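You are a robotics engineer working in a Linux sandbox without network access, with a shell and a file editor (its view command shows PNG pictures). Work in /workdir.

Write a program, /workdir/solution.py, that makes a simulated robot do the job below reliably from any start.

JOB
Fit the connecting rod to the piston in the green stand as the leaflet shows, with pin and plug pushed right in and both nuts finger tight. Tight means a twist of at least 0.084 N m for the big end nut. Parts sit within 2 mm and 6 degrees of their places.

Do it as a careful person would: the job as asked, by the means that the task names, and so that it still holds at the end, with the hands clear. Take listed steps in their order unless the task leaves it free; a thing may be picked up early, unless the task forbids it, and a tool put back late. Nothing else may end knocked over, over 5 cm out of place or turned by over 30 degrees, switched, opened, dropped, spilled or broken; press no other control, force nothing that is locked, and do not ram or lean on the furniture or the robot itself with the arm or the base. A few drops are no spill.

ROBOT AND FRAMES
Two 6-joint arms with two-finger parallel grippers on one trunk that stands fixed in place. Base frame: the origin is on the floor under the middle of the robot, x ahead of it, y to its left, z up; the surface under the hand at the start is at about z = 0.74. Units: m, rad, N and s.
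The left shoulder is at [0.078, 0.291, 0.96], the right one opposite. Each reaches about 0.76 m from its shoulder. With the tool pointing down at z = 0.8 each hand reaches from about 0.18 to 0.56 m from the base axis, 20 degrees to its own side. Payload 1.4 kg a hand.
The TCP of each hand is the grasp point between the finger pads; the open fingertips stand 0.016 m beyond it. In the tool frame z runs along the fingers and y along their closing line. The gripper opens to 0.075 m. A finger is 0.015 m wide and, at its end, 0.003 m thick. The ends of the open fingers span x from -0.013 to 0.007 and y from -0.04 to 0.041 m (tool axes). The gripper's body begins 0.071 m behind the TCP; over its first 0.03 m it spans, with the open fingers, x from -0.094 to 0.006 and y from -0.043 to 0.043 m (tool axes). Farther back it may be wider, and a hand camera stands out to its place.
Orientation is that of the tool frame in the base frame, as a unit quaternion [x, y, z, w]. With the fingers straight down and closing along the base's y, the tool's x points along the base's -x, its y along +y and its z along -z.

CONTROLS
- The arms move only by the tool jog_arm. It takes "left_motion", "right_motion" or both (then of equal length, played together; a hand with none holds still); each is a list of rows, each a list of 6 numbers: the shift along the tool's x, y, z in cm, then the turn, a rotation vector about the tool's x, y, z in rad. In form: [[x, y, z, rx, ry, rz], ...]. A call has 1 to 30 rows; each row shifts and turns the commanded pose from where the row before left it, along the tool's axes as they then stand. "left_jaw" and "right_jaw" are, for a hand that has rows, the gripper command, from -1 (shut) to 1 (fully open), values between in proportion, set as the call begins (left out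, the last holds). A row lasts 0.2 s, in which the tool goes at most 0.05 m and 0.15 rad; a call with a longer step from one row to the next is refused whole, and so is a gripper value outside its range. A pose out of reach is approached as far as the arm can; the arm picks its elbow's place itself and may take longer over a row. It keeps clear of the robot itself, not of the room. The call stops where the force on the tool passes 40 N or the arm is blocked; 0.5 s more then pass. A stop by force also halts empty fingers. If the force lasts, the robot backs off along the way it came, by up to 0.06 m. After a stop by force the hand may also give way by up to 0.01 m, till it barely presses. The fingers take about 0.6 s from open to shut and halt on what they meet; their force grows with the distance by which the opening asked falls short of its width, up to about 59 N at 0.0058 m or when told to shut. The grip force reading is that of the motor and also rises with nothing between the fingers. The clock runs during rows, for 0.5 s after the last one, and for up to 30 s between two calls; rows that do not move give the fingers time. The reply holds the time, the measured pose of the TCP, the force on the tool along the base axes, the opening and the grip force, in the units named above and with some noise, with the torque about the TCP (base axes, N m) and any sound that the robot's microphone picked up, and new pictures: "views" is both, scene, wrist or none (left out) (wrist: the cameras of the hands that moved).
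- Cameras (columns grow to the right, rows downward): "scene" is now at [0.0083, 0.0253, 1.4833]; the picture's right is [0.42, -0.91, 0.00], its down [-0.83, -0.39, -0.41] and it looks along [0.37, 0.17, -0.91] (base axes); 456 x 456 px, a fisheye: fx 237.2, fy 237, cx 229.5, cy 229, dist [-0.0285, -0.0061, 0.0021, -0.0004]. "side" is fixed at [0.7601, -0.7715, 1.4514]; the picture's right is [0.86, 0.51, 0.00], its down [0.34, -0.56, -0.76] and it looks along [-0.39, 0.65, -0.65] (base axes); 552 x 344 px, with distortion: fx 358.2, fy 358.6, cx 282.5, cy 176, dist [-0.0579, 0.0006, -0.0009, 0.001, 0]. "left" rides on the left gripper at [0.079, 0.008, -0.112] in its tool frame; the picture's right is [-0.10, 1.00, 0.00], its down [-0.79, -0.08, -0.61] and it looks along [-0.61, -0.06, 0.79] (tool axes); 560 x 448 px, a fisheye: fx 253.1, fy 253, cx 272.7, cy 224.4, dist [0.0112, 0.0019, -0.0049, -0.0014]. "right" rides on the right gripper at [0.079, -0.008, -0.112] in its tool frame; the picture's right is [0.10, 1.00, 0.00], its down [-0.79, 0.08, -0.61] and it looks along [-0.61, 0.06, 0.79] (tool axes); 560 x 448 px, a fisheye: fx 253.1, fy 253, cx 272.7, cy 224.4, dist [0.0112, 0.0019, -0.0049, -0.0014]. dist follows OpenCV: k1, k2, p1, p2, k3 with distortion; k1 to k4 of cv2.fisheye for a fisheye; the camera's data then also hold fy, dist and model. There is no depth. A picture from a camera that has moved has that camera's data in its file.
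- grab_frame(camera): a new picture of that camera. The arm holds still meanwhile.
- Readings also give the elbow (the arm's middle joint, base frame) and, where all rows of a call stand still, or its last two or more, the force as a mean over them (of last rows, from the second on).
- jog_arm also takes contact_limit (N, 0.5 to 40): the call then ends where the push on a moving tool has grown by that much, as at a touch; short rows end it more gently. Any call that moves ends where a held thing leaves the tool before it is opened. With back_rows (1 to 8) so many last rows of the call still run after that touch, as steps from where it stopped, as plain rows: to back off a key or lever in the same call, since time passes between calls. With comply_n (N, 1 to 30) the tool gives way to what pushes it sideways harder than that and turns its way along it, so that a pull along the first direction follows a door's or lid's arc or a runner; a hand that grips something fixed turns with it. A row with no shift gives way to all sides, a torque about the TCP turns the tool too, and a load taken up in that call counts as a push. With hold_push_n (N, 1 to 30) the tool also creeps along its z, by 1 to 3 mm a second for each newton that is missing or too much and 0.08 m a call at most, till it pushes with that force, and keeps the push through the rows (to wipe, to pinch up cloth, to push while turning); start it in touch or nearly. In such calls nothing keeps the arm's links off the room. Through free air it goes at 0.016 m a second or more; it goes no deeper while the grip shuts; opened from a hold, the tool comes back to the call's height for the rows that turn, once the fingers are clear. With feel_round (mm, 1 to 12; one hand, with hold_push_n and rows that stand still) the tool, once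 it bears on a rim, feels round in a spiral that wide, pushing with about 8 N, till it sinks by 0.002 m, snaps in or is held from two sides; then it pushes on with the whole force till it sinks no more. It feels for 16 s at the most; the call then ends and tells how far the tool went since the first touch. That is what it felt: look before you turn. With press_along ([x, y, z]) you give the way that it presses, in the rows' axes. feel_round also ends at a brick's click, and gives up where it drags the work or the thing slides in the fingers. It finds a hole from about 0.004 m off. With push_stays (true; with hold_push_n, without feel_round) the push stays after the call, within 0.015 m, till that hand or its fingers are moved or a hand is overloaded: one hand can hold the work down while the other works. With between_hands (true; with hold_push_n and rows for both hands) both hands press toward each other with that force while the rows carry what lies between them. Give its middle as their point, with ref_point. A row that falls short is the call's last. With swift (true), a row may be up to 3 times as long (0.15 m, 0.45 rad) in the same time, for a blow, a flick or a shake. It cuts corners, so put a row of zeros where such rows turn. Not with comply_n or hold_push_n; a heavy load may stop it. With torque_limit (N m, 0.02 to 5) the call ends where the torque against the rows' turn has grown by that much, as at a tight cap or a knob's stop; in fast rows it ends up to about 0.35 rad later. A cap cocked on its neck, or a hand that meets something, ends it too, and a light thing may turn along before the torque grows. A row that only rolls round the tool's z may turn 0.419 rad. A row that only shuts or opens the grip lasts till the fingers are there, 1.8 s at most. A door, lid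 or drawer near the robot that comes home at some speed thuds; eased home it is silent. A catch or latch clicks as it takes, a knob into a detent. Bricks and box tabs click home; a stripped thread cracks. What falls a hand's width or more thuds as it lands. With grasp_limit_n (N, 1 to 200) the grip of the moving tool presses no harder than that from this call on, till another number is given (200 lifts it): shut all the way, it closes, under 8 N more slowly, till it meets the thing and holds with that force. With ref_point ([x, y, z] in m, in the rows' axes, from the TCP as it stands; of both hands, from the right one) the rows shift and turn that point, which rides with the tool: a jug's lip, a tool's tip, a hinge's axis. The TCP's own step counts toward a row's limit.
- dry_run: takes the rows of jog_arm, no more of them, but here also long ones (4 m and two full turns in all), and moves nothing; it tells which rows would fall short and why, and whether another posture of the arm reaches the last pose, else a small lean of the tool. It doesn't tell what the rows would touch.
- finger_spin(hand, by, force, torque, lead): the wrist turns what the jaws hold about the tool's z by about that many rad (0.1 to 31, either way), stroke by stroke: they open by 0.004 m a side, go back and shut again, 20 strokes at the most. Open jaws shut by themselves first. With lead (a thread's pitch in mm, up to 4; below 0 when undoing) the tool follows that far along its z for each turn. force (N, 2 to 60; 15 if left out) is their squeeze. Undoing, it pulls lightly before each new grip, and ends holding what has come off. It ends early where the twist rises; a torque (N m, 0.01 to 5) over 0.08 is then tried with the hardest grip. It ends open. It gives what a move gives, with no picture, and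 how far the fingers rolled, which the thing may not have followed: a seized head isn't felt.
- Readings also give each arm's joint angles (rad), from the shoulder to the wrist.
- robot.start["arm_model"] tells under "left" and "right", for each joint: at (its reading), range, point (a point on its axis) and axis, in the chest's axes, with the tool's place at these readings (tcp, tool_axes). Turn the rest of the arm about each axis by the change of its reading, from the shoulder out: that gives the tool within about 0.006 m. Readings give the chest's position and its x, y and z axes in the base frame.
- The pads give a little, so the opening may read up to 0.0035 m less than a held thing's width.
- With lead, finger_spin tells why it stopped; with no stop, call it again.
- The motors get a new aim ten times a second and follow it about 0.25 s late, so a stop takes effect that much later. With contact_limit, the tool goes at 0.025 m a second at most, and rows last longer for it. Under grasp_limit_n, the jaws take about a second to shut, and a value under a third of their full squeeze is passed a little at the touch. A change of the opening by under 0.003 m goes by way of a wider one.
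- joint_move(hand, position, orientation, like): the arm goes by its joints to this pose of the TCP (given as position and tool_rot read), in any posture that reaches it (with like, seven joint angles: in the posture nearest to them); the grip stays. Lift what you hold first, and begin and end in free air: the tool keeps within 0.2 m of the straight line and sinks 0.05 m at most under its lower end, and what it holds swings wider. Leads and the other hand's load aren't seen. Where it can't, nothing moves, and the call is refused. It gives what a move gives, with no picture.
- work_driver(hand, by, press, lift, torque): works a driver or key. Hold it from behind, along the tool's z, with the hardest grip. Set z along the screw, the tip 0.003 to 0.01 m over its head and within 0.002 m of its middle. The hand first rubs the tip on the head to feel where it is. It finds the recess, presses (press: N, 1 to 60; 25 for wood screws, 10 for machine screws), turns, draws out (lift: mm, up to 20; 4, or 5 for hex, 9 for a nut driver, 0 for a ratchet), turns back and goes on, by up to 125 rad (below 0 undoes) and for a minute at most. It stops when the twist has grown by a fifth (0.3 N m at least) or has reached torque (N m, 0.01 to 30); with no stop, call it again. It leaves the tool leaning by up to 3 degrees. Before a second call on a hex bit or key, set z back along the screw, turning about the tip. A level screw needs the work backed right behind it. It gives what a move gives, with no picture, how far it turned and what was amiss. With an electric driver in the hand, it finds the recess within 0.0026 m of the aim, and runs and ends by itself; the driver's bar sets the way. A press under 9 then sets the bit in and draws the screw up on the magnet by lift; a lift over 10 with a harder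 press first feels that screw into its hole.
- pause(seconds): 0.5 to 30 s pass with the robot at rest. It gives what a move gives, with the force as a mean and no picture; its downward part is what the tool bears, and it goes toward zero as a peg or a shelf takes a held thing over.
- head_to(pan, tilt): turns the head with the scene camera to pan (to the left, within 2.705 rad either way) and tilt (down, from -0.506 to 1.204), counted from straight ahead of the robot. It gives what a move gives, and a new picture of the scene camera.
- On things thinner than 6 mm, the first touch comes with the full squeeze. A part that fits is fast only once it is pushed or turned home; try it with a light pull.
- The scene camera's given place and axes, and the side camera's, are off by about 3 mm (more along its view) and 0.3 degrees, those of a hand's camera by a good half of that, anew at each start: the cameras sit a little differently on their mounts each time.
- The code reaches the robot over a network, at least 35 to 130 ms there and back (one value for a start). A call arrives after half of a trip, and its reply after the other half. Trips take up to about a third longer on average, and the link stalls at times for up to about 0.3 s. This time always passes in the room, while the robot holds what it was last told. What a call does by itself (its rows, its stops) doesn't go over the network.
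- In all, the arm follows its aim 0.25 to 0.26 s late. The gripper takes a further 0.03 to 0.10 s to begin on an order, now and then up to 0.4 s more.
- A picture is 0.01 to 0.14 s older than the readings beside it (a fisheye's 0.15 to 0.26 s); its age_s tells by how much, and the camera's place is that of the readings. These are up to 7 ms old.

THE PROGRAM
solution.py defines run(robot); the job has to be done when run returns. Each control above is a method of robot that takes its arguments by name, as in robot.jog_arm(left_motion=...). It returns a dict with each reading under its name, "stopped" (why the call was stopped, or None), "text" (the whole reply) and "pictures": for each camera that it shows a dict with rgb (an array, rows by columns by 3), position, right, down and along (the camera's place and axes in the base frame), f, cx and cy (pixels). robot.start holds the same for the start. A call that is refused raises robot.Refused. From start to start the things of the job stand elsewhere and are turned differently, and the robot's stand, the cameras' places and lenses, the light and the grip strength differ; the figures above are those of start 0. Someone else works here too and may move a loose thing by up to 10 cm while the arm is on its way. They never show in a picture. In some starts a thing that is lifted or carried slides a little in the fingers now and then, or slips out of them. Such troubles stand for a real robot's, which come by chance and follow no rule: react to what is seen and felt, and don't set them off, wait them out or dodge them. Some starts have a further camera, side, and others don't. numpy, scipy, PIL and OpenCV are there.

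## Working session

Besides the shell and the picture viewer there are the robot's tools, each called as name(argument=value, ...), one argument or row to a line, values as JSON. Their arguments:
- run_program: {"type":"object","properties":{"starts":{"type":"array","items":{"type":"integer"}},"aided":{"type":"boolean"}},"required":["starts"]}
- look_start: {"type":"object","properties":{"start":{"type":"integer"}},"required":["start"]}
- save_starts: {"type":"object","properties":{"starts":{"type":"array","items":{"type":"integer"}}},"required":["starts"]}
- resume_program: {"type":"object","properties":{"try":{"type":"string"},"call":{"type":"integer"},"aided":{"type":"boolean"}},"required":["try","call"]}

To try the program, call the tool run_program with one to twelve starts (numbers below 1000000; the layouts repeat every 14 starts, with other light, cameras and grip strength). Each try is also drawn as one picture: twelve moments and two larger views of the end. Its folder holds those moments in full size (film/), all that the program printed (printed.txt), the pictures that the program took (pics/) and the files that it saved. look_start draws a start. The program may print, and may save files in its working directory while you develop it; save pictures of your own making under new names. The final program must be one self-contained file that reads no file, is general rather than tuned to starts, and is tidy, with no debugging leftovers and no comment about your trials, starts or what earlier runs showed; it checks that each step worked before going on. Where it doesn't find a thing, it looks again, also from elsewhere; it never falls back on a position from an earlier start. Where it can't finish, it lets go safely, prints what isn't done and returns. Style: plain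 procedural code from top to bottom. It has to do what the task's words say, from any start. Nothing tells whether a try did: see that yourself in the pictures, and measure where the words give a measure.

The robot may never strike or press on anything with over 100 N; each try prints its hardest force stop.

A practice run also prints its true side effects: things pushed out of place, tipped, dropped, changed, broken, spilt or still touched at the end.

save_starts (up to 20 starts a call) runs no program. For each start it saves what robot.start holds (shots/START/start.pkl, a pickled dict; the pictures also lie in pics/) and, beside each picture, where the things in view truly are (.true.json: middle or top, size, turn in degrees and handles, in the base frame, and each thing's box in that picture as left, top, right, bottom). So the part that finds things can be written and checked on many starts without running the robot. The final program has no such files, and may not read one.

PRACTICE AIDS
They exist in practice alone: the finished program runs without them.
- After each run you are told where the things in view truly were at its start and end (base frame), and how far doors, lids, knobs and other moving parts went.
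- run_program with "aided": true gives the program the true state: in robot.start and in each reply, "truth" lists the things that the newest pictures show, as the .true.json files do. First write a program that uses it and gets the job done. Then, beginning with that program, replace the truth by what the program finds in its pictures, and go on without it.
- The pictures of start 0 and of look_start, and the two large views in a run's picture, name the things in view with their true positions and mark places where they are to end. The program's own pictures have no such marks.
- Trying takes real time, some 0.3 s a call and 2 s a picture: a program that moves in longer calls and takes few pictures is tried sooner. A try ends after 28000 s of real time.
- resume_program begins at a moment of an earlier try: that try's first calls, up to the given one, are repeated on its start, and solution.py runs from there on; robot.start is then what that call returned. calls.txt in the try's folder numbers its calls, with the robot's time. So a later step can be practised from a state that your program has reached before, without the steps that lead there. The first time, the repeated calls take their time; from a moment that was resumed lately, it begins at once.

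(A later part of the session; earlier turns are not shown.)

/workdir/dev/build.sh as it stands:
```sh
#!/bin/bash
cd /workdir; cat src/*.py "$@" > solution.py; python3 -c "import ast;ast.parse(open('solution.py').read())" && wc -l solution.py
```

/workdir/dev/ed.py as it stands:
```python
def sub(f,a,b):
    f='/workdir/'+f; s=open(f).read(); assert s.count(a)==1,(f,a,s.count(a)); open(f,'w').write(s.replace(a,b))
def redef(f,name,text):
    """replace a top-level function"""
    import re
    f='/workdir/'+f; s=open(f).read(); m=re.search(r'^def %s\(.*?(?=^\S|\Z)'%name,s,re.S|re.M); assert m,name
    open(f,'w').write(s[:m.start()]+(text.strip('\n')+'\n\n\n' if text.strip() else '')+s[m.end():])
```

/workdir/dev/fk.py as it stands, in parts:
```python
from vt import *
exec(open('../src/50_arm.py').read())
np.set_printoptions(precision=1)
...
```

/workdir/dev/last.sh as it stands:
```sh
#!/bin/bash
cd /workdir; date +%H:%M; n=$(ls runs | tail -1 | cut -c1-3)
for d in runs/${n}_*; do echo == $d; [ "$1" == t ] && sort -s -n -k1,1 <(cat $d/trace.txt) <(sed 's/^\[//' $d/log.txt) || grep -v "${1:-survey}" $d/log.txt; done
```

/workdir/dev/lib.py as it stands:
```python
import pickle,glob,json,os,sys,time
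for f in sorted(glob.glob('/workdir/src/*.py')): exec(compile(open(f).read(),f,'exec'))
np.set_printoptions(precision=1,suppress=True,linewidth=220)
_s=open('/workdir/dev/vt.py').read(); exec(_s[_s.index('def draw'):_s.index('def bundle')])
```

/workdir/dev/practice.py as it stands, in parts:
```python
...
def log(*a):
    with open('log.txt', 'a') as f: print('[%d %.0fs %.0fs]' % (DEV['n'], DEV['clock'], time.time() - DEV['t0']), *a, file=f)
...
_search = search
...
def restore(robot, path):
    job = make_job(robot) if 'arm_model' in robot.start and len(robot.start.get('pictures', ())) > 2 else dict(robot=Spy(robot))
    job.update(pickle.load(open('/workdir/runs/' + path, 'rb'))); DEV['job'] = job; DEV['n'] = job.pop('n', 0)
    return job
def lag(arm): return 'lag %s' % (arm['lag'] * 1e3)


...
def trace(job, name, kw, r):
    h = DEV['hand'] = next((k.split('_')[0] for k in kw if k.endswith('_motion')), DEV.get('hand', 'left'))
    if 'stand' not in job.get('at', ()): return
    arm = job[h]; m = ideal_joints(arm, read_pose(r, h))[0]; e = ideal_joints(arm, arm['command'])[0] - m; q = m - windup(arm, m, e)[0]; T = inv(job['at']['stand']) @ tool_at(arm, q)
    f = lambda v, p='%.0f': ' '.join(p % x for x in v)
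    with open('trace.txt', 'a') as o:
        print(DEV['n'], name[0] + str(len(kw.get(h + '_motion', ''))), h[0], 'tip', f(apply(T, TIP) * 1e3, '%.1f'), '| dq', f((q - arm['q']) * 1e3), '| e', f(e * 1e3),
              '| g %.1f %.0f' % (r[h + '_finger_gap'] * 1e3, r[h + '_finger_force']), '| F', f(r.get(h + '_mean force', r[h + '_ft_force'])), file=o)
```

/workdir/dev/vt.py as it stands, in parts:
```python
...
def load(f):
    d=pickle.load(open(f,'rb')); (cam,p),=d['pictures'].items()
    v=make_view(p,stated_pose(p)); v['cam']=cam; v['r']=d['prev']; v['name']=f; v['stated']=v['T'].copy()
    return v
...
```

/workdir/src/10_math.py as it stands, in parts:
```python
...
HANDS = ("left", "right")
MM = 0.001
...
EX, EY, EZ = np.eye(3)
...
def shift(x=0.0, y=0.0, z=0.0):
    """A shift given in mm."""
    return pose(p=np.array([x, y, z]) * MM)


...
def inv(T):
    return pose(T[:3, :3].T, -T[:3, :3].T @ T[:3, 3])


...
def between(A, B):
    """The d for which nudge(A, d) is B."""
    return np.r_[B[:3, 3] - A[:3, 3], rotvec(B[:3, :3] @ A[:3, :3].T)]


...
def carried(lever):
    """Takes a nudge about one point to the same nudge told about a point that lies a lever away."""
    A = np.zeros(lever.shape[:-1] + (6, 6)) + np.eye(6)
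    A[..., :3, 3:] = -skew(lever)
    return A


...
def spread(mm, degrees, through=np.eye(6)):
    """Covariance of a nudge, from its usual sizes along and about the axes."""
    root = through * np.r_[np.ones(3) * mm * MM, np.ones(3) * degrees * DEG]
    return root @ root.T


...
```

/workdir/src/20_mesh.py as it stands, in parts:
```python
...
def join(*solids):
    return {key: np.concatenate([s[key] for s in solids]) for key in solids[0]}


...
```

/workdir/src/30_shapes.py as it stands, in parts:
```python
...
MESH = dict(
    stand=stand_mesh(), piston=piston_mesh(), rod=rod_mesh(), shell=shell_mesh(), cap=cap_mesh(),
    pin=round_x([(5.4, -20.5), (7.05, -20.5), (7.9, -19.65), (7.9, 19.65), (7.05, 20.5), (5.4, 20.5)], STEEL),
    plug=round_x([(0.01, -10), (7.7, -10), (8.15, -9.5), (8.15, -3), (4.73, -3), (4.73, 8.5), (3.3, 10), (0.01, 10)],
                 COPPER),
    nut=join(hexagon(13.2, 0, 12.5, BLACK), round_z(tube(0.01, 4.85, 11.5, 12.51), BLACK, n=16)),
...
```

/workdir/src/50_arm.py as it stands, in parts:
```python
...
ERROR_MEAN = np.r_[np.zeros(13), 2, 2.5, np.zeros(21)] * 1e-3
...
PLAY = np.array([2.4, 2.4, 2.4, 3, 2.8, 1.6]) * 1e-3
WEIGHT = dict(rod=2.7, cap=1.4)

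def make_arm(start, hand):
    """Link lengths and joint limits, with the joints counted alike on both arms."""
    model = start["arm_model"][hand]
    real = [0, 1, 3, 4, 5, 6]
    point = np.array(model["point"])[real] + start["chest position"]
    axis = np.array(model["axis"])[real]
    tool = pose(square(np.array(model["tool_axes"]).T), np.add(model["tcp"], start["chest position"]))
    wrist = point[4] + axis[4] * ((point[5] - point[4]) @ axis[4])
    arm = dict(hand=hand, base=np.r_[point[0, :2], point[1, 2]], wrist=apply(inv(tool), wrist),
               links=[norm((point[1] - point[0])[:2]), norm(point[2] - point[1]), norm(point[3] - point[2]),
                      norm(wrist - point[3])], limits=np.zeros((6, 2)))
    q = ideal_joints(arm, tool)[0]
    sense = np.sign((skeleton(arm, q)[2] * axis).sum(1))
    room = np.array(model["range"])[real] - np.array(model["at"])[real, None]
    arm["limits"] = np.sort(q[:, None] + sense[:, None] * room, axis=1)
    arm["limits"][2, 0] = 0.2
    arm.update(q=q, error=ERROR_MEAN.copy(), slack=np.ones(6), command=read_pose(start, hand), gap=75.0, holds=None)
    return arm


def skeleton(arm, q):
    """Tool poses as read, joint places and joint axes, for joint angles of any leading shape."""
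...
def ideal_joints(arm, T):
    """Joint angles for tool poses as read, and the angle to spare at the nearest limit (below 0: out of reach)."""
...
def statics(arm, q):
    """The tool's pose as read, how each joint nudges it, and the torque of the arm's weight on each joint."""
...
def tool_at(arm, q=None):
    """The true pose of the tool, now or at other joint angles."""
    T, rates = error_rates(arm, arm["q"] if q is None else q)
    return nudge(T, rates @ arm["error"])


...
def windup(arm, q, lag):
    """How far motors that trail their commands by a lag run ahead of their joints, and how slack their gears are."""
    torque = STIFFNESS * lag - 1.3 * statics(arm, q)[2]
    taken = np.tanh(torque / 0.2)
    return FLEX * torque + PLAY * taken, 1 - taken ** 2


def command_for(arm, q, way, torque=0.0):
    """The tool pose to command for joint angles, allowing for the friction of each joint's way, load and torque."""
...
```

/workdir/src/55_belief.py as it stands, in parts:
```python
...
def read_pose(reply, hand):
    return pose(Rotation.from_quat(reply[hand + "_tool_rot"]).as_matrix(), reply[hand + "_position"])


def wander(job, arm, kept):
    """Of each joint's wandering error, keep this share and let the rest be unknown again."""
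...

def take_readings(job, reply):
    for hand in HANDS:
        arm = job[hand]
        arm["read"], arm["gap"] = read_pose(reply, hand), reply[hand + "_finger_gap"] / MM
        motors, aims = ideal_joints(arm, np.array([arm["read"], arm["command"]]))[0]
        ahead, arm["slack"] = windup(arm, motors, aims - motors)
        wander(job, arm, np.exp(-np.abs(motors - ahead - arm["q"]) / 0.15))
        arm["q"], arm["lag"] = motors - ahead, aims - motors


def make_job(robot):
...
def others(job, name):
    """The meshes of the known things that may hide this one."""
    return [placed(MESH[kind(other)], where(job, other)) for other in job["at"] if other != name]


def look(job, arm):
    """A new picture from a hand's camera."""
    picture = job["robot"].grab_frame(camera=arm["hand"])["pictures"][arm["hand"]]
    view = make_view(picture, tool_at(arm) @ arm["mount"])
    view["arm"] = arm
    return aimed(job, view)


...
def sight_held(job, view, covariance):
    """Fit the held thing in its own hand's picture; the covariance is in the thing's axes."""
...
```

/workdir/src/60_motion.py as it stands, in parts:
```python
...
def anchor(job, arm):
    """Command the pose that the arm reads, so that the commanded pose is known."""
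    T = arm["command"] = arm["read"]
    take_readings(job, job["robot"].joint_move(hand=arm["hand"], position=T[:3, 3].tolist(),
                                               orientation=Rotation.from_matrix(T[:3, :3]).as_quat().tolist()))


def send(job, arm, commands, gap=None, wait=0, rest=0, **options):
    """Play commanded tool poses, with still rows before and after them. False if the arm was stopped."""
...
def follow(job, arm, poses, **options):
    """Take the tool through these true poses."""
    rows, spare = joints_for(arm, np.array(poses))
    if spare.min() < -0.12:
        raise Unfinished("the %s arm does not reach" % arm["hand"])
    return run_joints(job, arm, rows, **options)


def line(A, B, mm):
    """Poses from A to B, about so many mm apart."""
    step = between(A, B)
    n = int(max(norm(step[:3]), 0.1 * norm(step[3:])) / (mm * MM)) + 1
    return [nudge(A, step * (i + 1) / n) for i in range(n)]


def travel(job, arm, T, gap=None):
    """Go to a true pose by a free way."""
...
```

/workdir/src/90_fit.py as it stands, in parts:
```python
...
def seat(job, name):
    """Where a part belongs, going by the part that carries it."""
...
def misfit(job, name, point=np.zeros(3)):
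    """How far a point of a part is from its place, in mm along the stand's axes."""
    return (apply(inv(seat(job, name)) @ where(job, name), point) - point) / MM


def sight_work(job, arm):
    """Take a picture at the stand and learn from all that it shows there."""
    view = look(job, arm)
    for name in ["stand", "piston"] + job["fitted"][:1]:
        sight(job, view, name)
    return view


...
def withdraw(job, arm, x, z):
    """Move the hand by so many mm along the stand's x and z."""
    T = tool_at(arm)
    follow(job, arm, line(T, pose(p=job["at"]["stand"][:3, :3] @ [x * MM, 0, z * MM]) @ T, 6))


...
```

```bash
cd /workdir; dev/last.sh | awk '/^==/{p=0;print} /CHECKPOINT cal/{p=1} /Traceback/{p=1} p'
```

```text
== runs/016_start0
[51 117s 164s] CHECKPOINT cal
[54 129s 178s] recognise rod 2 0.8205821280892361
[54 129s 178s]   fit ['rod'] 0.82 [-0.   0.   0.1  0.2 -0.3  0.2]
[54 129s 179s] plan rod left (array([365.1, 181. , 749.4]), array([-0.6, -0.8, -0. ]))
[56 134s 185s]   fit ['rod'] 0.74 [ 0.3  0.4  0.5 -4.9  6.  -0. ]
[57 137s 188s]   trim True 0 [ 0.3  0.5 -0.2]
[60 142s 195s] grasp rod left 18.2 [ 0.4  0.  -0.2  0.   0.   0. ]
[61 142s 197s]   fit ['rod'] 0.79 [  0.4  -0.6  -0.6 -17.8   4.1  -5.3]
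[69 162s 224s] recognise rod 2 0.8503946229522679
[69 162s 224s]   fit ['rod'] 0.85 [ 0.   0.   0.1 -0.7 -0.2 -0.1]
[69 162s 224s] plan rod left None
[71 166s 230s]   fit ['rod'] 0.79 [ 0.6 -1.3  0.3 -1.2 -3.4 -1.1]
[86 183s 258s]   trim False 14 [1.8 0.6 1.4]
[89 188s 266s] grasp rod left 18.2 [-6.3  0.   5.   0.   0.   0. ]
[90 188s 269s]   fit ['rod'] 0.82 [ -0.3  -0.2   1.1 -29.6  37.   -4.2]
[90 188s 269s] CHECKPOINT rod
[93 197s 286s]   fit ['stand'] 0.73 [-0.4  0.1 -0.8  1.9  1.9  0. ]
[93 197s 286s]   fit ['piston'] 0.63 [ 0.2 -0.2 -0.2 -1.3  0.9 -3. ]
[93 197s 287s]   fit ['rod'] 0.50 [-1.5  0.3  0.4  0.4 52.3 42.5]
[93 197s 287s] hover [-3.9  0.4 39.5] lag [  2.1 -23.6 -17.8 -46.2 -12.5  -8.1]
[95 200s 293s]   fit ['stand'] 0.72 [-0.9 -1.1 -0.2  0.3  1.3 -1.7]
[95 200s 293s]   fit ['piston'] 0.64 [-0.2 -0.6 -0.1 -0.1  0.4  2. ]
[95 200s 293s]   fit ['rod'] 0.55 [-0.3 -0.2  0.1  3.2  3.4 -4.3]
[95 200s 293s] near [-2.8 -1.8 30.6] [ 0.5  0.5 -0.6] lag [  3.6 -22.  -16.5 -48.9 -12.6  -1.6]
[106 211s 312s]   trim True 11 [ 0.9 -0.4  3.8]
[107 213s 315s] sink 0 0 [ 1.5  0.4 25.6]
[121 227s 338s]   trim False 14 [ 0.4 -0.4  3.3]
[122 229s 341s] sink 1.5 0 [ 3.   1.5 24.9]
[125 232s 346s]   trim True 3 [ 0.8 -1.   3.3]
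[126 234s 349s] sink -1.5 0 [-0.4  0.5 26.3]
[139 246s 370s]   trim True 13 [ 0.6 -0.5  4.1]
[140 249s 374s] sink 0 0 [ 1.7  0.7 10.5]
[140 249s 374s] CHECKPOINT rodsunk
[141 254s 382s] pressed [-2.1  1.   1.1] [ 1.1 -0.   1. ]
[146 261s 393s]   fit ['stand'] 0.73 [-0.1 -0.5  0.2  0.  -1.2 -0.8]
[146 261s 393s]   fit ['piston'] 0.58 [-0.2 -0.  -0.  -0.2  0.1  0.5]
[146 261s 393s]   fit ['piston'] 0.60 [-1.4  0.1  0.1  2.9  1.4  1.9]
[146 261s 394s]   fit ['rod'] 0.81 [ -0.2  -0.9  -1.6 -11.5 -19.   37.1]
[146 261s 394s] rod [-2.3  0.1 -0.6] [-0.8  0.2 -0.6] [('connecting rod', [0.57, 0.0, 0.852], 89.0, 0)]
[146 261s 394s] CHECKPOINT roddone
[152 279s 419s] recognise block 2 0.9295098827165795
[152 279s 419s]   fit ['block'] 0.93 [ 0.  -0.  -0.   1.2 -1.2  0.1]
[152 279s 419s]   fit ['pin'] 0.87 [ 0.1 -0.  -0.1  0.1 -0.2  6.9]
[152 279s 419s] plan pin right None
[154 285s 428s]   fit ['pin'] 0.37 [-0.1 -0.  -0.3 -0.3  0.8  0.8]
[154 285s 428s]   fit ['pin'] 0.63 [ 0.2  1.8  5.1  1.4 -3.7  0.9]
[156 290s 438s] recognise block 2 0.8517669959133058
[156 290s 439s]   fit ['block'] 0.86 [-0.   0.  -0.  -0.1 -0.1  0. ]
[156 290s 439s]   fit ['pin'] 0.83 [-0.   0.5 -0.1  0.2 -0.3  2.3]
[156 290s 439s] plan pin right None
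[158 296s 446s]   fit ['pin'] 0.40 [-0.1  1.3 -0.3  0.5  0.8  0.2]
[158 296s 446s]   fit ['pin'] 0.62 [ 1.   0.5  3.1  0.4 -1.  -0.2]
[162 302s 453s]   trim True 3 [-0.3  0.1  0. ]
[165 307s 463s] grasp pin right 15.0 [0.2 0.  0.5 0.  0.  0. ]
[166 307s 466s]   fit ['pin'] 0.45 [ -0.1   0.3   0.4   4.3 -30.8 -12.7]
[166 307s 466s] CHECKPOINT pin
[168 311s 474s]   fit ['stand'] 0.73 [ 0.2 -0.2 -0.  -0.8 -1.  -0.6]
[168 311s 474s]   fit ['piston'] 0.79 [ 0.   0.   0.2  0.1 -0.5 -0. ]
[168 311s 474s]   fit ['rod'] 0.90 [-0.4  0.4 -0.2  0.2 -0.5  0.1]
[168 311s 474s]   fit ['pin'] 0.56 [  0.4  -0.4   0.5  -0.6  38.8 -29.7]
[168 311s 474s] hover [-63.   -1.7  -4.3] lag [-1.3 -4.5 -7.5 -4.1  1.2 -0.1]
[170 313s 480s]   fit ['stand'] 0.71 [ 0.2 -0.1  0.1 -0.1 -1.1 -0.6]
[170 313s 480s]   fit ['piston'] 0.80 [-0.1 -0.1 -0.  -0.2 -0.3 -0.5]
[170 313s 480s]   fit ['rod'] 0.90 [ 0.   0.  -0.  -0.3 -0.6  0.3]
[170 313s 480s]   fit ['pin'] 0.67 [ 0.  -0.2  0.2  0.3 -1.5 18.4]
[170 313s 480s] near [-56.3  -0.9  -3.1] [-0.3  0.7  1.3] lag [-0.4 -1.9 -6.3 -8.7  3.7 -0.2]
[170 313s 480s] CHECKPOINT pinnear
== runs/016_start2
[53 122s 174s] CHECKPOINT cal
[57 136s 189s] recognise rod 2 0.8561803248483396
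[57 136s 190s]   fit ['rod'] 0.86 [ 0.  -0.  -0.1  0.7  0.7 -0.1]
[57 136s 191s] plan rod left (array([381.5, 314.9, 747.8]), array([-0.3, -1. ,  0. ]))
[59 142s 198s]   fit ['rod'] 0.81 [ 0.1  0.1  0.2 -4.1  7.3  2.2]
[67 152s 208s]   trim True 7 [ 0.2  0.3 -0.5]
[70 157s 216s] grasp rod left 18.3 [ 0.2  0.  -0.6  0.   0.   0. ]
[71 157s 218s]   fit ['rod'] 0.78 [  0.5   0.1  -0.5 -10.7   0.6   1.3]
[79 178s 245s] recognise rod 2 0.8623294833759797
[79 178s 245s]   fit ['rod'] 0.87 [ 0.  -0.  -0.1  0.5  0.5 -0.3]
[79 178s 245s] plan rod left None
[81 182s 252s]   fit ['rod'] 0.37 [-0.1  0.2  0.1  0.8  1.  -0.8]
[81 182s 252s]   fit ['rod'] 0.78 [ 1.2 -2.3  0.3  2.7  2.1 -0.6]
[85 188s 259s]   trim True 3 [-0.3  0.1 -0.3]
[88 194s 267s] grasp rod left 18.3 [-3.6  0.   3.   0.   0.   0. ]
[89 194s 270s]   fit ['rod'] 0.77 [-1.3 -1.  -0.3 -7.5 23.4 11.5]
[89 194s 270s] CHECKPOINT rod
[92 203s 288s]   fit ['stand'] 0.72 [-0.3  0.2  0.2  0.2  0.1  0.3]
[92 203s 288s]   fit ['piston'] 0.59 [ 0.1  0.1  0.  -0.1  1.1  0.1]
[92 203s 288s]   fit ['piston'] 0.59 [ 0.1  0.  -0.  -0.4  2.5  0.1]
[92 203s 288s]   fit ['rod'] 0.65 [  1.1   0.   -0.7  -2.8 -36.4  12.5]
[92 203s 288s] hover [ 0.5 -0.4 41.6] lag [ -0.8 -13.9 -14.9 -61.1 -14.5   2.6]
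[94 206s 295s]   fit ['stand'] 0.73 [ 0.5  1.5  0.1  0.5 -0.7  2.6]
[94 206s 295s]   fit ['piston'] 0.58 [0.2 1.  0.  0.3 0.4 1. ]
[94 206s 295s]   fit ['piston'] 0.59 [ 0.3  0.8 -0.2 -2.6  4.8  1.7]
[94 206s 295s]   fit ['rod'] 0.63 [-0.   0.1 -0.1  1.5 -2.6 -5.9]
[94 206s 295s] near [-1.9 -0.8 31.1] [ 0.   0.5 -0.6] lag [ -0.5 -17.6 -13.9 -62.4 -14.    3.9]
[108 220s 319s]   trim False 14 [-2.1 -0.3 -0.4]
[109 222s 322s] sink 0 0 [-1.9 -0.7 24.9]
[123 236s 343s]   trim False 14 [-0.5 -0.1  1.3]
[124 238s 347s] sink 1.5 0 [ 0.8 -0.9 23.8]
[138 251s 369s]   trim False 14 [ 1.1 -0.   4.9]
[139 254s 373s] sink 0 0 [ 0.5 -1.2 12.4]
[153 268s 398s]   trim False 14 [1.  1.5 3.5]
[154 270s 402s] sink 0 1 [ 1.2  1.7 13. ]
[157 273s 407s]   trim True 3 [0.2 0.1 2.4]
[158 275s 412s] sink 0 -1 [ 1.4 -0.4 12.4]
[172 289s 437s]   trim False 14 [ 1.  -1.6  4.2]
[173 292s 441s] sink 0 2 [ 2.2  1.8 13.1]
[187 305s 469s]   trim False 14 [2.6 5.5 4. ]
[188 308s 473s] sink 0 -2 [ 3.5  4.  15.2]
[188 308s 473s] CHECKPOINT rodsunk
[189 312s 484s] pressed [-8.5  0.3 12.7] [ 2.8  2.1 12. ]
[194 320s 497s]   fit ['stand'] 0.74 [-0.4 -1.3 -0.1 -0.  -0.2 -2.5]
[194 320s 497s]   fit ['piston'] 0.52 [-0.1 -0.5 -0.  -0.7  0.2 -1.1]
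[194 320s 497s]   fit ['piston'] 0.52 [-0.6 -0.5  0.2 -0.7  0.4 -2.3]
[194 320s 497s]   fit ['rod'] 0.61 [ -1.    0.8 -13.4  43.5 -22.7  43.4]
[194 320s 497s]   fit ['rod'] 0.77 [  2.1   0.5 -13.5  37.3 -74.5 108.8]
[194 320s 497s] rod [-7.2  0.9 -0.5] [-1.6  0.  -0.7] [('connecting rod', [0.57, 0.1, 0.852], 89.0, 0)]
[194 320s 497s] CHECKPOINT roddone
[200 337s 522s] recognise block 2 0.9441686067716796
[200 337s 522s]   fit ['block'] 0.94 [-0.  -0.  -0.  -0.9  1.3 -0.1]
[200 337s 522s]   fit ['pin'] 0.84 [-0.1 -0.1  0.1  0.1 -0.4  5.2]
[200 337s 522s] plan pin right None
[202 343s 530s]   fit ['pin'] 0.36 [-0.1 -0.1 -0.1  0.3 -0.8 -1.2]
[202 343s 530s]   fit ['pin'] 0.67 [-0.8  1.1  4.1  2.2 -3.4  1.5]
[207 350s 539s]   trim True 4 [-0.2 -0.4 -0.4]
[210 356s 547s] grasp pin right 14.8 [-0.2  0.  -0.2  0.   0.   0. ]
[211 356s 549s]   fit ['pin'] 0.52 [  0.3  -0.5  -0.2   1.7 -16.5 -40.4]
[211 356s 549s] CHECKPOINT pin
[213 360s 558s]   fit ['stand'] 0.77 [ 0.4 -1.4 -1.1 -1.7  0.5 -2.7]
[213 360s 558s]   fit ['piston'] 0.61 [-0.1 -0.4 -0.1 -0.3  0.4 -1. ]
[213 360s 558s]   fit ['piston'] 0.70 [ 2.4 -0.7 -0.7  2.2 -2.  -2. ]
[213 360s 558s]   fit ['rod'] 0.86 [ 0.4 -0.4  0.1 -0.5 -2.   2.2]
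[213 360s 558s]   fit ['pin'] 0.64 [ 0.2  0.4  0.3  0.8 -7.5 19.3]
[213 360s 558s] hover [-61.8   1.7  -3.1] lag [ 0.  -6.1 -5.1 -1.   8.5 -1.2]
[215 363s 564s]   fit ['stand'] 0.75 [ 0.1  0.1 -0.1 -0.2 -0.1 -0.4]
[215 363s 564s]   fit ['piston'] 0.60 [ 0.  -0.1 -0.1 -0.1  0.2 -0.3]
[215 363s 564s]   fit ['piston'] 0.68 [ 2.4 -0.3  0.3  0.7  1.6 -2.7]
[215 363s 564s]   fit ['rod'] 0.82 [ 0.2 -0.1  0.  -0.7 -1.9  1.2]
[215 363s 564s]   fit ['pin'] 0.59 [-0.  -0.   0.   0.4 10.1  2.4]
[215 363s 564s] near [-54.9   1.   -4.1] [-0.   0.9  0.5] lag [-0.9 -6.2 -4.8  3.7  5.   0.8]
[215 363s 564s] CHECKPOINT pinnear
```

```bash
cd /workdir; awk '$1>=72 && $1<=89' runs/016_start0/trace.txt; echo; awk '$1>=95 && $1<=109 || $1>=174 && $1<=190' runs/016_start2/trace.txt | cut -d'|' -f1-3,5
```

```text
72 j11 l tip -230.8 137.9 6.3 | dq 3 63 9 -78 0 -4 | e -2 -0 -1 -2 -3 3 | g 32.7 0 | F -0 -1 -0
73 j2 l tip -230.9 135.7 6.2 | dq -5 -0 1 -6 -1 1 | e 3 22 -4 -9 1 -1 | g 32.7 0 | F -1 0 1
74 j2 l tip -230.7 136.5 6.0 | dq 2 1 -1 3 0 1 | e -1 25 -1 -2 -18 -0 | g 32.7 0 | F -2 0 2
75 j2 l tip -230.3 136.9 6.0 | dq 1 0 0 -1 -1 -0 | e -1 26 -2 1 1 0 | g 32.7 0 | F -1 2 3
76 j2 l tip -230.6 136.5 6.0 | dq -2 1 -2 3 -0 -1 | e 1 26 -0 -3 0 1 | g 32.7 0 | F -1 0 4
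77 j2 l tip -230.2 136.6 6.0 | dq 1 -1 2 -3 1 0 | e -1 31 -4 3 -1 -0 | g 32.7 0 | F -2 -0 3
78 j2 l tip -230.5 136.2 6.0 | dq -1 -0 -0 0 -0 -0 | e 1 31 -2 0 0 0 | g 32.7 0 | F -2 -0 5
79 j2 l tip -230.3 136.8 6.1 | dq -0 2 -2 3 -3 0 | e 0 32 -0 -3 3 -0 | g 32.7 0 | F -2 0 5
80 j2 l tip -230.4 136.7 6.1 | dq -1 2 -3 3 -1 -2 | e 0 34 0 -2 1 2 | g 32.7 0 | F -2 -0 5
81 j2 l tip -230.2 136.5 6.2 | dq -4 3 -1 0 -7 2 | e 2 35 -1 -0 7 -2 | g 32.7 0 | F -2 -0 6
82 j2 l tip -229.7 137.0 6.2 | dq -2 3 -1 -0 -9 -0 | e 1 37 -2 1 8 0 | g 32.7 0 | F -2 1 6
83 j2 l tip -229.3 137.1 6.4 | dq -0 0 1 -2 -3 1 | e 0 40 -3 2 18 -0 | g 32.7 0 | F -1 -0 6
84 j2 l tip -229.4 136.7 6.5 | dq -4 2 -1 1 -5 -1 | e 2 40 -1 -0 24 1 | g 32.7 1 | F -1 1 7
85 j2 l tip -228.6 137.6 6.7 | dq 1 3 -2 2 -7 -0 | e -0 42 -0 -1 24 0 | g 32.9 0 | F -2 1 8
86 j2 l tip -229.2 138.0 6.3 | dq -2 2 -0 2 -2 1 | e 1 -3 -2 13 29 -1 | g 32.7 0 | F 0 1 1
87 j6 l tip -227.0 139.7 9.3 | dq 1 -3 -1 5 -16 -0 | e -1 2 -1 -4 15 0 | g 18.2 28 | F 0 0 2
88 j2 l tip -227.0 139.7 9.3 | dq 0 0 0 0 0 0 | e -1 2 -1 -4 15 0 | g 18.2 28 | F 1 -0 1
89 j10 l tip -232.9 139.6 34.1 | dq 11 -93 3 88 48 4 | e 1 -15 -9 3 -22 -1 | g 18.2 29 | F -1 1 -3

95 j2 l tip -0.5 -0.5 118.5 | dq -1 7 2 -7 -0 -0 | e 0 12 -17 -92 -28 0 | F -1 2 -1
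96 j2 l tip 1.0 -0.8 117.7 | dq -0 8 -1 -14 -4 0 | e 0 7 -13 -85 -28 -0 | F -1 1 -2
97 j2 l tip 1.1 -1.4 118.4 | dq -3 1 -0 -4 -7 -0 | e 2 -19 -14 -76 -24 0 | F 0 1 -4
98 j2 l tip 2.7 -0.3 120.9 | dq 2 -1 1 -10 -6 0 | e -1 -18 -15 -70 -29 0 | F 1 1 -3
99 j2 l tip 1.0 1.3 118.0 | dq -1 1 -1 14 -6 -0 | e 0 -19 -14 -33 -3 1 | F -0 -0 -4
100 j2 l tip 0.3 -0.5 118.3 | dq -3 -1 -1 4 1 -1 | e 2 -17 -14 -85 7 1 | F -0 1 -3
101 j2 l tip 2.4 0.5 119.8 | dq 3 3 1 -16 -3 1 | e -2 6 -16 -73 -24 -0 | F -2 1 -2
102 j2 l tip 0.5 1.0 116.9 | dq 1 -1 1 15 9 2 | e -1 -17 -16 -35 0 -1 | F 0 -0 -3
103 j2 l tip 0.8 1.3 116.5 | dq 0 2 -4 5 -2 -3 | e -0 -20 -11 -89 -6 3 | F -0 0 -4
104 j2 l tip 1.1 0.1 117.3 | dq 1 -2 3 -8 11 4 | e -1 -44 -18 -76 -3 -3 | F 0 -1 -4
105 j2 l tip 0.8 -1.4 117.5 | dq -4 1 -1 -0 -4 -2 | e 2 -19 -13 -83 -5 2 | F -1 -0 -3
106 j2 l tip 1.9 -0.4 118.7 | dq 2 1 2 -10 -3 0 | e -1 -19 -16 -77 -27 -0 | F -1 0 -2
107 j2 l tip 0.3 0.7 116.1 | dq 1 -1 -2 19 4 -0 | e -1 -44 -13 -42 -12 0 | F 0 -1 -5
108 j2 l tip -0.3 -0.2 116.1 | dq -3 0 -0 1 -3 1 | e 2 -19 -14 -87 -5 -0 | F -1 0 -2
109 j6 l tip -0.2 -0.6 115.4 | dq 0 2 1 -4 1 -4 | e -0 17 -15 -45 -10 4 | F -3 2 0
174 j2 l tip 1.9 2.2 105.8 | dq 6 -14 -0 21 25 2 | e -3 -49 -14 -14 8 -2 | F 2 0 -4
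175 j2 l tip 1.8 1.7 105.7 | dq 3 -3 -2 8 12 -2 | e -2 -53 -13 -11 17 2 | F 2 -0 -6
176 j2 l tip 0.7 1.6 106.8 | dq 5 -11 -1 22 20 3 | e -3 -48 -13 -18 12 -2 | F 2 0 -6
177 j2 l tip 0.3 0.6 106.8 | dq 1 -2 -0 5 9 -1 | e -1 -47 -14 -11 21 1 | F 2 -1 -5
178 j2 l tip 0.3 0.9 106.8 | dq 2 -2 1 1 6 -0 | e -1 -48 -16 -7 22 0 | F 3 -0 -6
179 j2 l tip 0.6 1.2 106.8 | dq 4 -2 -0 3 9 -1 | e -2 -50 -15 -7 21 1 | F 3 -0 -6
180 j2 l tip 0.7 1.4 106.9 | dq 7 -4 1 5 19 3 | e -4 -51 -15 -3 17 -2 | F 4 -0 -7
181 j2 l tip -0.2 0.7 107.0 | dq 3 -5 0 9 13 -0 | e -1 -54 -15 -2 28 0 | F 4 0 -6
182 j2 l tip -0.4 1.3 107.4 | dq 5 -5 0 8 14 -1 | e -3 -53 -15 -5 27 1 | F 4 -1 -6
183 j2 l tip -1.1 0.9 108.0 | dq 5 -7 -2 16 19 0 | e -3 -51 -13 -13 27 -1 | F 2 -0 -6
184 j2 l tip -0.2 1.7 107.3 | dq 9 1 3 -6 21 2 | e -6 -19 -17 6 26 -2 | F 2 0 -4
185 j2 l tip -0.4 1.6 107.2 | dq 6 -3 -1 9 19 0 | e -4 -47 -13 5 38 -0 | F 3 -0 -5
186 j2 l tip -0.9 1.9 107.4 | dq 7 -5 0 10 22 1 | e -5 -47 -15 7 40 -2 | F 4 -0 -6
187 j2 l tip -1.6 1.8 107.7 | dq 5 -5 -1 12 19 2 | e -3 -48 -14 4 48 -2 | F 3 1 -6
188 j9 l tip -0.5 1.9 105.9 | dq 2 7 1 -13 2 -1 | e -1 24 -16 -37 -8 1 | F -3 1 -0
189 j22 l tip -1.4 1.3 102.7 | dq -2 6 -2 3 8 27 | e 1 46 37 116 15 -26 | F 2 -1 5
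190 j3 l tip -2.7 0.1 103.1 | dq -5 -2 4 -3 -6 2 | e 3 1 -6 3 5 -1 | F -2 0 -1
```

```bash
cd /workdir; python3 - <<'EOF'
exec(open('dev/ed.py').read())
f='src/50_arm.py'
sub(f,'''    real = [0, 1, 3, 4, 5, 6]
''','')
s=open(f).read().replace('[real','[MOTORS'); open(f,'w').write(s)
sub(f,'WEIGHT = dict','MOTORS = [0, 1, 3, 4, 5, 6]\nWEIGHT = dict')
sub(f,'''    arm.update(q=q, error=ERROR_MEAN.copy(), slack=np.ones(6), command=read_pose(start, hand), gap=75.0, holds=None)''',
'''    arm.update(q=q, sense=sense, zeros=[], error=ERROR_MEAN.copy(), command=read_pose(start, hand), holds=None)''')
f='src/55_belief.py'
redef(f,'take_readings','''
def motor_angles(arm, reply):
    """The motors' angles from their own readings and from the tool's, which are rounded in different ways."""
    by_tool = ideal_joints(arm, read_pose(reply, arm["hand"]))[0]
    direct = arm["sense"] * np.array(reply[arm["hand"] + "_joint angles"])[MOTORS]
    if not arm["zeros"] or np.abs(by_tool - arm["q"]).max() > 0.05:
        arm["zeros"].append(by_tool - direct)
    rates = statics(arm, by_tool)[1] * np.repeat([4, 0.6], 3)[:, None]
    return by_tool + np.linalg.solve(rates.T @ rates + np.eye(6), direct + np.mean(arm["zeros"], 0) - by_tool)


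def take_readings(job, reply):
    for hand in HANDS:
        arm = job[hand]
        arm["read"], arm["gap"] = read_pose(reply, hand), reply[hand + "_finger_gap"] / MM
        motors = motor_angles(arm, reply)
        arm["lag"] = ideal_joints(arm, arm["command"])[0] - motors
        ahead, arm["slack"] = windup(arm, motors, arm["lag"])
        wander(job, arm, np.exp(-np.abs(motors - ahead - arm["q"]) / 0.15))
        arm["q"] = motors - ahead
''')
sub('dev/practice.py',"m = ideal_joints(arm, read_pose(r, h))[0];","m = motor_angles(dict(arm, zeros=list(arm['zeros'])), r);")
sub('dev/practice.py',"""DEV['n'] = job.pop('n', 0)
""","""DEV['n'] = job.pop('n', 0)
    for h, s in (('left', [-1, 1, 1, 1, -1, -1]), ('right', [-1, 1, 1, 1, -1, -1])):
        if 'sense' not in job[h]: job[h].update(sense=np.array(s), zeros=[np.array([0, 0, -.2415, .2415, np.pi / 2, 0])] * 5)
""")
EOF
python3 - <<'EOF'
exec(open('/workdir/dev/lib.py').read())
np.set_printoptions(precision=4)
class R: pass
for n in (0,3):
    r=R(); r.start=pickle.load(open(f'/workdir/shots/{n}/start.pkl','rb')); job=make_job(r)
    for h in HANDS: print(job[h]['sense'],job[h]['zeros'])
print([(t['name'],t['size']) for t in pickle.load(open('/workdir/runs/010_start0/p0014.pkl','rb'))['truth']])
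EOF
cat > dev/x4.py <<'EOF'
@guarded
def run(robot):
    job = restore(robot, '016_start0/ck_rod.pkl')
    arm = job['left']
    travel(job, arm, seat(job, 'rod') @ shift(-50, 0, 60) @ inv(arm['grip']))
    for j in (3, 1, 4, 2, 0):
        out = []
        for amp in (1.2, 1.5, 1.8, 2.2, 2.8):
            row = []
            for s in (1, 1, -1, -1):
                q0 = arm['q']; way = np.zeros((2, 6)); way[0, j] = s * amp
                send(job, arm, command_for(arm, np.array([q0, q0]), way))
                row.append((arm['q'] - q0)[j] * 1e3)
            log('J%d' % (j + 1), amp, np.array(row))
EOF
dev/build.sh dev/practice.py dev/x4.py
```

```text
[-1.  1.  1.  1. -1. -1.] [array([ 0.0007, -0.0011, -0.2389,  0.2392,  1.5702,  0.0017])]
[1. 1. 1. 1. 1. 1.] [array([ 0.0005, -0.    , -0.2401,  0.2402, -1.57  , -0.0005])]
[-1.  1.  1.  1. -1. -1.] [array([ 0.0011, -0.0001, -0.2399,  0.2395,  1.57  ,  0.001 ])]
[1. 1. 1. 1. 1. 1.] [array([ 0.0014, -0.0005, -0.2402,  0.2402, -1.5712,  0.0014])]
[('connecting rod', [0.066, 0.019, 0.158]), ('gudgeon pin', [0.016, 0.016, 0.041]), ('pin plug', [0.016, 0.016, 0.02]), ('bearing shell', [0.04, 0.025, 0.02]), ('rod cap', [0.066, 0.019, 0.024]), ('big end nut', [0.013, 0.015, 0.013]), ('big end nut', [0.013, 0.015, 0.013]), ('engine piston', [0.06, 0.06, 0.054]), ('pin block', [0.146, 0.056, 0.014]), ('leaflet', [0.42, 0.193, 0.265])]
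1612 solution.py
```

resume_program(
  try="016_start0",
  call=90,
  aided=true,
)

```text
start 0: the program ran to its end; ended at 293 s after 102 calls; force stops 0; side effects: cr rod is still touched; picture: runs/017_start0/film.png
truly, at the start (base frame, m): connecting rod middle [0.432, 0.104, 0.749], turned -76.0 degrees; gudgeon pin middle [0.45, -0.119, 0.758], turned -76.0 degrees; pin plug middle [0.462, -0.163, 0.758], turned -76.0 degrees; bearing shell middle [0.437, -0.025, 0.75], turned 27.0 degrees; rod cap middle [0.402, 0.307, 0.752], turned -13.0 degrees; big end nut middle [0.645, -0.196, 0.746], turned 20.0 degrees; big end nut middle [0.617, -0.313, 0.746], turned 2.0 degrees; engine piston middle [0.57, 0.0, 0.781], turned -90.0 degrees; pin block middle [0.462, -0.167, 0.747], turned -76.0 degrees
truly, at the end (base frame, m): connecting rod middle [0.491, 0.031, 0.85], turned 89.0 degrees; gudgeon pin middle [0.45, -0.119, 0.758], turned -76.0 degrees; pin plug middle [0.462, -0.163, 0.758], turned -76.0 degrees; bearing shell middle [0.437, -0.025, 0.75], turned 27.0 degrees; rod cap middle [0.402, 0.307, 0.752], turned -13.0 degrees; big end nut middle [0.645, -0.196, 0.746], turned 20.0 degrees; big end nut middle [0.617, -0.313, 0.746], turned 2.0 degrees; engine piston middle [0.57, 0.0, 0.781], turned -90.0 degrees; pin block middle [0.462, -0.167, 0.747], turned -76.0 degrees; leaflet middle [0.798, -0.243, 0.873], turned -93.0 degrees
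```

```bash
cd /workdir; dev/last.sh; sed -n 8,22p runs/017_start0/trace.txt | cut -d'|' -f1-3
```

```text
16:42
== runs/017_start0
[96 200s 200s] J4 1.2 [ 3.2  9.  -2.2  2. ]
[100 204s 204s] J4 1.5 [ 7.2  8.7 -2.   0.3]
[104 207s 209s] J4 1.8 [ 7.1 17.2 -1.5  0.8]
[108 211s 213s] J4 2.2 [18.3 17.2 -5.8 -1.7]
[112 215s 217s] J4 2.8 [ 18.2  16.9 -11.   -6.7]
[116 219s 221s] J2 1.2 [ 0.   0.2 -0.1 -0.4]
[120 223s 225s] J2 1.5 [ 0.9 -0.  -0.1  0.1]
[124 227s 229s] J2 1.8 [ 5.8  4.7 -0.2 -1. ]
[128 230s 234s] J2 2.2 [ 12.1   3.4 -11.5  -5.5]
[132 235s 238s] J2 2.8 [ 26.9  29.8 -19.2 -18.7]
[136 239s 243s] J5 1.2 [-0.6  0.4 -0.3 -0.3]
[140 242s 248s] J5 1.5 [ 0.4 -0.1  0.1 -0.2]
[144 246s 252s] J5 1.8 [ 1.7  3.6 -3.2 -0.2]
[148 250s 256s] J5 2.2 [ 7.2  3.6 -5.4 -2.5]
[152 254s 260s] J5 2.8 [ 7.8  7.  -5.6 -3.1]
[156 258s 264s] J3 1.2 [10.8  8.9 -0.5  0.1]
[160 262s 268s] J3 1.5 [ 0.   2.1 -0.2  0.1]
[164 266s 272s] J3 1.8 [12.9  5.1 -0.  -0. ]
[168 270s 276s] J3 2.2 [17.5  5.1 -0.9  0. ]
[172 273s 280s] J3 2.8 [ 12.9  13.7 -12.6  -9.1]
[176 277s 283s] J1 1.2 [ 3.3  0.3 -1.2  1.9]
[180 281s 287s] J1 1.5 [-0.5 -1.6  1.7  0.7]
[184 285s 292s] J1 1.8 [ 3.2 -4.6  0.2  1.2]
[188 289s 295s] J1 2.2 [ 0.7 -0.6 -0.6  0.4]
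[192 293s 299s] J1 2.8 [ 0.3  3.3 -1.9  0.1]
98 j2 l tip -54.6 2.7 141.7 | dq -1 0 -0 9 0 2 | e 1 -19 -14 -48 -15 -1 
99 j2 l tip -53.6 4.1 141.8 | dq 3 0 0 -2 0 0 | e -2 -19 -15 -38 -15 1 
100 j2 l tip -54.5 2.8 141.7 | dq -3 -0 0 0 0 -0 | e 1 -18 -14 -40 -15 1 
101 j2 l tip -54.8 4.2 140.8 | dq 1 -0 0 7 -0 -0 | e -1 -18 -14 -47 -15 1 
102 j2 l tip -57.6 4.8 137.9 | dq -3 0 -0 17 0 0 | e 1 -19 -14 -56 -15 1 
103 j2 l tip -57.0 5.4 138.0 | dq 2 0 0 -1 0 0 | e -1 -18 -15 -37 -16 1 
104 j2 l tip -57.2 5.2 138.0 | dq -1 -0 -0 1 -0 -1 | e 0 -18 -14 -40 -15 1 
105 j2 l tip -59.3 7.3 135.1 | dq -0 -0 -0 18 -0 -0 | e 0 -18 -14 -56 -15 1 
106 j2 l tip -61.9 8.6 132.4 | dq -2 -0 0 17 -0 0 | e 1 -18 -15 -55 -16 1 
107 j2 l tip -60.8 8.6 133.2 | dq 2 0 -0 -6 0 -0 | e -1 -18 -14 -32 -16 1 
108 j2 l tip -60.0 9.5 133.4 | dq 2 -0 0 -2 -0 0 | e -1 -18 -14 -36 -16 1 
109 j2 l tip -62.2 11.5 130.6 | dq -0 0 -0 18 1 2 | e 0 -18 -14 -55 -17 -1 
110 j2 l tip -63.5 14.8 127.8 | dq 3 0 -0 17 -0 -1 | e -1 -18 -14 -53 -16 2 
111 j2 l tip -62.7 12.5 129.8 | dq -2 -1 0 -11 0 0 | e 1 -17 -14 -25 -17 1 
112 j2 l tip -62.0 11.7 130.6 | dq -0 0 0 -7 -1 0 | e 0 -18 -14 -30 -16 1 
```

```bash
cd /workdir; sed -i "s/('right', \[-1, 1, 1, 1, -1, -1\])/('right', [1] * 6)/; s|zeros=\[np.array(\[0, 0, -.2415, .2415, np.pi / 2, 0\])\]|zeros=[np.array([0, 0, -.24, .24, -s[4] * np.pi / 2, 0])]|" dev/practice.py; cat > dev/x4.py <<'EOF'
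@guarded
def run(robot):
    job = restore(robot, '016_start0/ck_rod.pkl')
    arm = job['left']
    travel(job, arm, seat(job, 'rod') @ shift(-50, 0, 60) @ inv(arm['grip']))
    solid = join(MESH['stand'], MESH['piston']); stand = job['at']['stand']
    qc = ideal_joints(arm, arm['command'])[0]; c0 = qc[0]; err = arm['error'].copy(); q0 = arm['q'].copy(); sl = arm['slack']; T0 = None
    for st in [0] + [1] * 5 + [-1] * 10 + [1] * 5 + [3, -3, 3, -3, 0, 0]:
        qc[0] += st * 0.001; send(job, arm, skeleton(arm, qc[None])[0], rest=1)
        m = qc - arm['lag']; e = arm['lag'][0]; est = arm['q'][0]
        arm['error'] = err.copy(); arm['q'] = q0.copy(); arm['slack'] = sl
        v = look(job, arm); T, info, sc = _search(v, solid, stand, spread(3, 0.5), others(job, 'stand')[1:])
        if T0 is None: T0 = T
        Tt, rates, _ = statics(arm, q0); H = -(carried(stand[:3, 3] - Tt[:3, 3]) @ rates)[:, 0]
        log('c %.1f m %.1f e %.1f est %.1f true %.1f' % ((qc[0] - c0) * 1e3, (m[0] - c0) * 1e3, e * 1e3, (est - c0) * 1e3, 1e3 * H @ info @ between(T0, T) / (H @ info @ H)))
EOF
dev/build.sh dev/practice.py dev/x4.py
```

```text
1613 solution.py
```

resume_program(
  try="016_start0",
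  call=90,
  aided=true,
)

```text
start 0: the program ran to its end; ended at 255 s after 56 calls; force stops 0; side effects: cr rod is still touched; picture: runs/018_start0/film.png
truly, at the start (base frame, m): connecting rod middle [0.432, 0.104, 0.749], turned -76.0 degrees; gudgeon pin middle [0.45, -0.119, 0.758], turned -76.0 degrees; pin plug middle [0.462, -0.163, 0.758], turned -76.0 degrees; bearing shell middle [0.437, -0.025, 0.75], turned 27.0 degrees; rod cap middle [0.402, 0.307, 0.752], turned -13.0 degrees; big end nut middle [0.645, -0.196, 0.746], turned 20.0 degrees; big end nut middle [0.617, -0.313, 0.746], turned 2.0 degrees; engine piston middle [0.57, 0.0, 0.781], turned -90.0 degrees; pin block middle [0.462, -0.167, 0.747], turned -76.0 degrees
truly, at the end (base frame, m): connecting rod middle [0.519, 0.0, 0.91], turned 92.0 degrees; gudgeon pin middle [0.45, -0.119, 0.758], turned -76.0 degrees; pin plug middle [0.462, -0.163, 0.758], turned -76.0 degrees; bearing shell middle [0.437, -0.025, 0.75], turned 27.0 degrees; rod cap middle [0.402, 0.307, 0.752], turned -13.0 degrees; big end nut middle [0.645, -0.196, 0.746], turned 20.0 degrees; big end nut middle [0.617, -0.313, 0.746], turned 2.0 degrees; engine piston middle [0.57, 0.0, 0.781], turned -90.0 degrees; pin block middle [0.462, -0.167, 0.747], turned -76.0 degrees; leaflet middle [0.798, -0.243, 0.873], turned -93.0 degrees
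```

```bash
cd /workdir; dev/last.sh | cut -d']' -f2 | paste - -
```

```text
16:46	== runs/018_start0
 c 0.0 m -1.0 e 1.0 est -2.0 true 0.0	 c 1.0 m 0.2 e 0.8 est -0.6 true 0.0
 c 2.0 m 0.2 e 1.8 est -1.4 true 0.1	 c 3.0 m 0.8 e 2.2 est -1.1 true 0.1
 c 4.0 m 1.4 e 2.6 est -0.7 true 0.2	 c 5.0 m 1.7 e 3.3 est -0.7 true 0.4
 c 4.0 m 1.8 e 2.2 est -0.2 true 0.5	 c 3.0 m 1.2 e 1.8 est -0.4 true 0.7
 c 2.0 m 1.2 e 0.8 est 0.4 true 0.7	 c 1.0 m -1.0 e 2.0 est -2.7 true 0.7
 c 0.0 m -1.0 e 1.0 est -2.1 true 0.7	 c -1.0 m -1.9 e 0.9 est -2.7 true 0.6
 c -2.0 m -2.8 e 0.8 est -3.7 true 0.5	 c -3.0 m -2.8 e -0.2 est -2.7 true 0.3
 c -4.0 m -3.1 e -0.9 est -2.3 true 0.1	 c -5.0 m -3.4 e -1.6 est -1.8 true -0.2
 c -4.0 m -2.7 e -1.3 est -1.4 true -0.3	 c -3.0 m -2.0 e -1.0 est -0.9 true -0.3
 c -2.0 m -1.5 e -0.5 est -0.9 true -0.2	 c -1.0 m -1.2 e 0.2 est -1.4 true -0.2
 c 0.0 m -1.1 e 1.1 est -2.3 true -0.2	 c 3.0 m 0.4 e 2.6 est -1.7 true -0.1
 c 0.0 m -1.4 e 1.4 est -2.7 true -0.0	 c 3.0 m 0.3 e 2.7 est -1.8 true 0.0
 c 0.0 m -1.5 e 1.5 est -2.9 true 0.1	 c 0.0 m -1.5 e 1.5 est -2.9 true 0.1
 c 0.0 m -1.5 e 1.5 est -2.9 true 0.1	
```

```bash
cd /workdir; python3 - <<'EOF'
exec(open('dev/ed.py').read())
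sub('src/55_belief.py','''        wander(job, arm, np.exp(-np.abs(motors - ahead - arm["q"]) / 0.15))
        arm["q"] = motors - ahead
''','''        turned = motors - ahead - arm["q"]
        turned[0] *= np.clip((turned[0] / 0.004) ** 2, 0.25, 1)  # the first joint rests in its play and reads unsteadily
        wander(job, arm, np.exp(-np.abs(turned) / 0.15))
        arm["q"] = arm["q"] + turned
''')
EOF
cat > dev/x4.py <<'EOF'
@guarded
def run(robot):
    job = restore(robot, '016_start0/ck_rod.pkl')
    arm = job['left']
    travel(job, arm, seat(job, 'rod') @ shift(-50, 0, 60) @ inv(arm['grip']))
    for j, s in ((3, 1), (3, -1), (4, 1), (1, 1)):
        for back, n in ((0.02, 2), (0.02, 5)):
            q0 = arm['q'].copy(); res = []
            for d in (0, 0, 3, -2, 5, 1):
                u = np.eye(6)[j] * s; q = arm['q'].copy(); q[j] = q0[j] + d * 1e-3
                offs = np.r_[-1, -1, np.linspace(-1, 0, n + 1)[1:], 0, 0, 0] * back; ways = np.r_[-1, -1, np.ones(n + 2), 0]
                send(job, arm, command_for(arm, q + np.outer(offs, u), np.outer(ways, u)))
                res.append((arm['q'] - q)[j] * 1e3)
            log('J%d' % (j + 1), s, back, n, np.array(res))
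    for y in (2.5, -2.5):
        travel(job, arm, seat(job, 'rod') @ shift(0, 0, 42) @ inv(arm['grip']))
        sight_held(job, sight_work(job, arm), spread(1.5, [2, 5, 2]))
        follow(job, arm, line(tool_at(arm), seat(job, 'rod') @ shift(y, y, 27) @ inv(arm["grip"]), 3))
        for k in range(3):
            log('before', misfit(job, 'rod'), misfit(job, 'rod', EZ * .09))
            send(job, arm, [], rest=10, hold_push_n=6, feel_round=5, press_along=(-tool_at(arm)[2, :3]).tolist()); anchor(job, arm)
        log('after', misfit(job, 'rod'), misfit(job, 'rod', EZ * .09))
        withdraw(job, arm, 0, 45 - misfit(job, 'rod')[2])
EOF
dev/build.sh dev/practice.py dev/x4.py
```

```text
1623 solution.py
```

resume_program(
  try="016_start0",
  call=90,
  aided=true,
)

```text
start 0: the program ran to its end; ended at 428 s after 72 calls; force stops 0; side effects: cr rod is still touched; picture: runs/019_start0/film.png
truly, at the start (base frame, m): connecting rod middle [0.432, 0.104, 0.749], turned -76.0 degrees; gudgeon pin middle [0.45, -0.119, 0.758], turned -76.0 degrees; pin plug middle [0.462, -0.163, 0.758], turned -76.0 degrees; bearing shell middle [0.437, -0.025, 0.75], turned 27.0 degrees; rod cap middle [0.402, 0.307, 0.752], turned -13.0 degrees; big end nut middle [0.645, -0.196, 0.746], turned 20.0 degrees; big end nut middle [0.617, -0.313, 0.746], turned 2.0 degrees; engine piston middle [0.57, 0.0, 0.781], turned -90.0 degrees; pin block middle [0.462, -0.167, 0.747], turned -76.0 degrees
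truly, at the end (base frame, m): connecting rod middle [0.576, -0.006, 0.877], turned 97.0 degrees; gudgeon pin middle [0.45, -0.119, 0.758], turned -76.0 degrees; pin plug middle [0.462, -0.163, 0.758], turned -76.0 degrees; bearing shell middle [0.441, -0.024, 0.75], turned 24.0 degrees; rod cap middle [0.402, 0.307, 0.752], turned -13.0 degrees; big end nut middle [0.645, -0.196, 0.746], turned 20.0 degrees; big end nut middle [0.617, -0.313, 0.746], turned 2.0 degrees; engine piston middle [0.57, 0.0, 0.781], turned -90.0 degrees; pin block middle [0.462, -0.167, 0.747], turned -76.0 degrees; leaflet middle [0.798, -0.243, 0.873], turned -93.0 degrees
```

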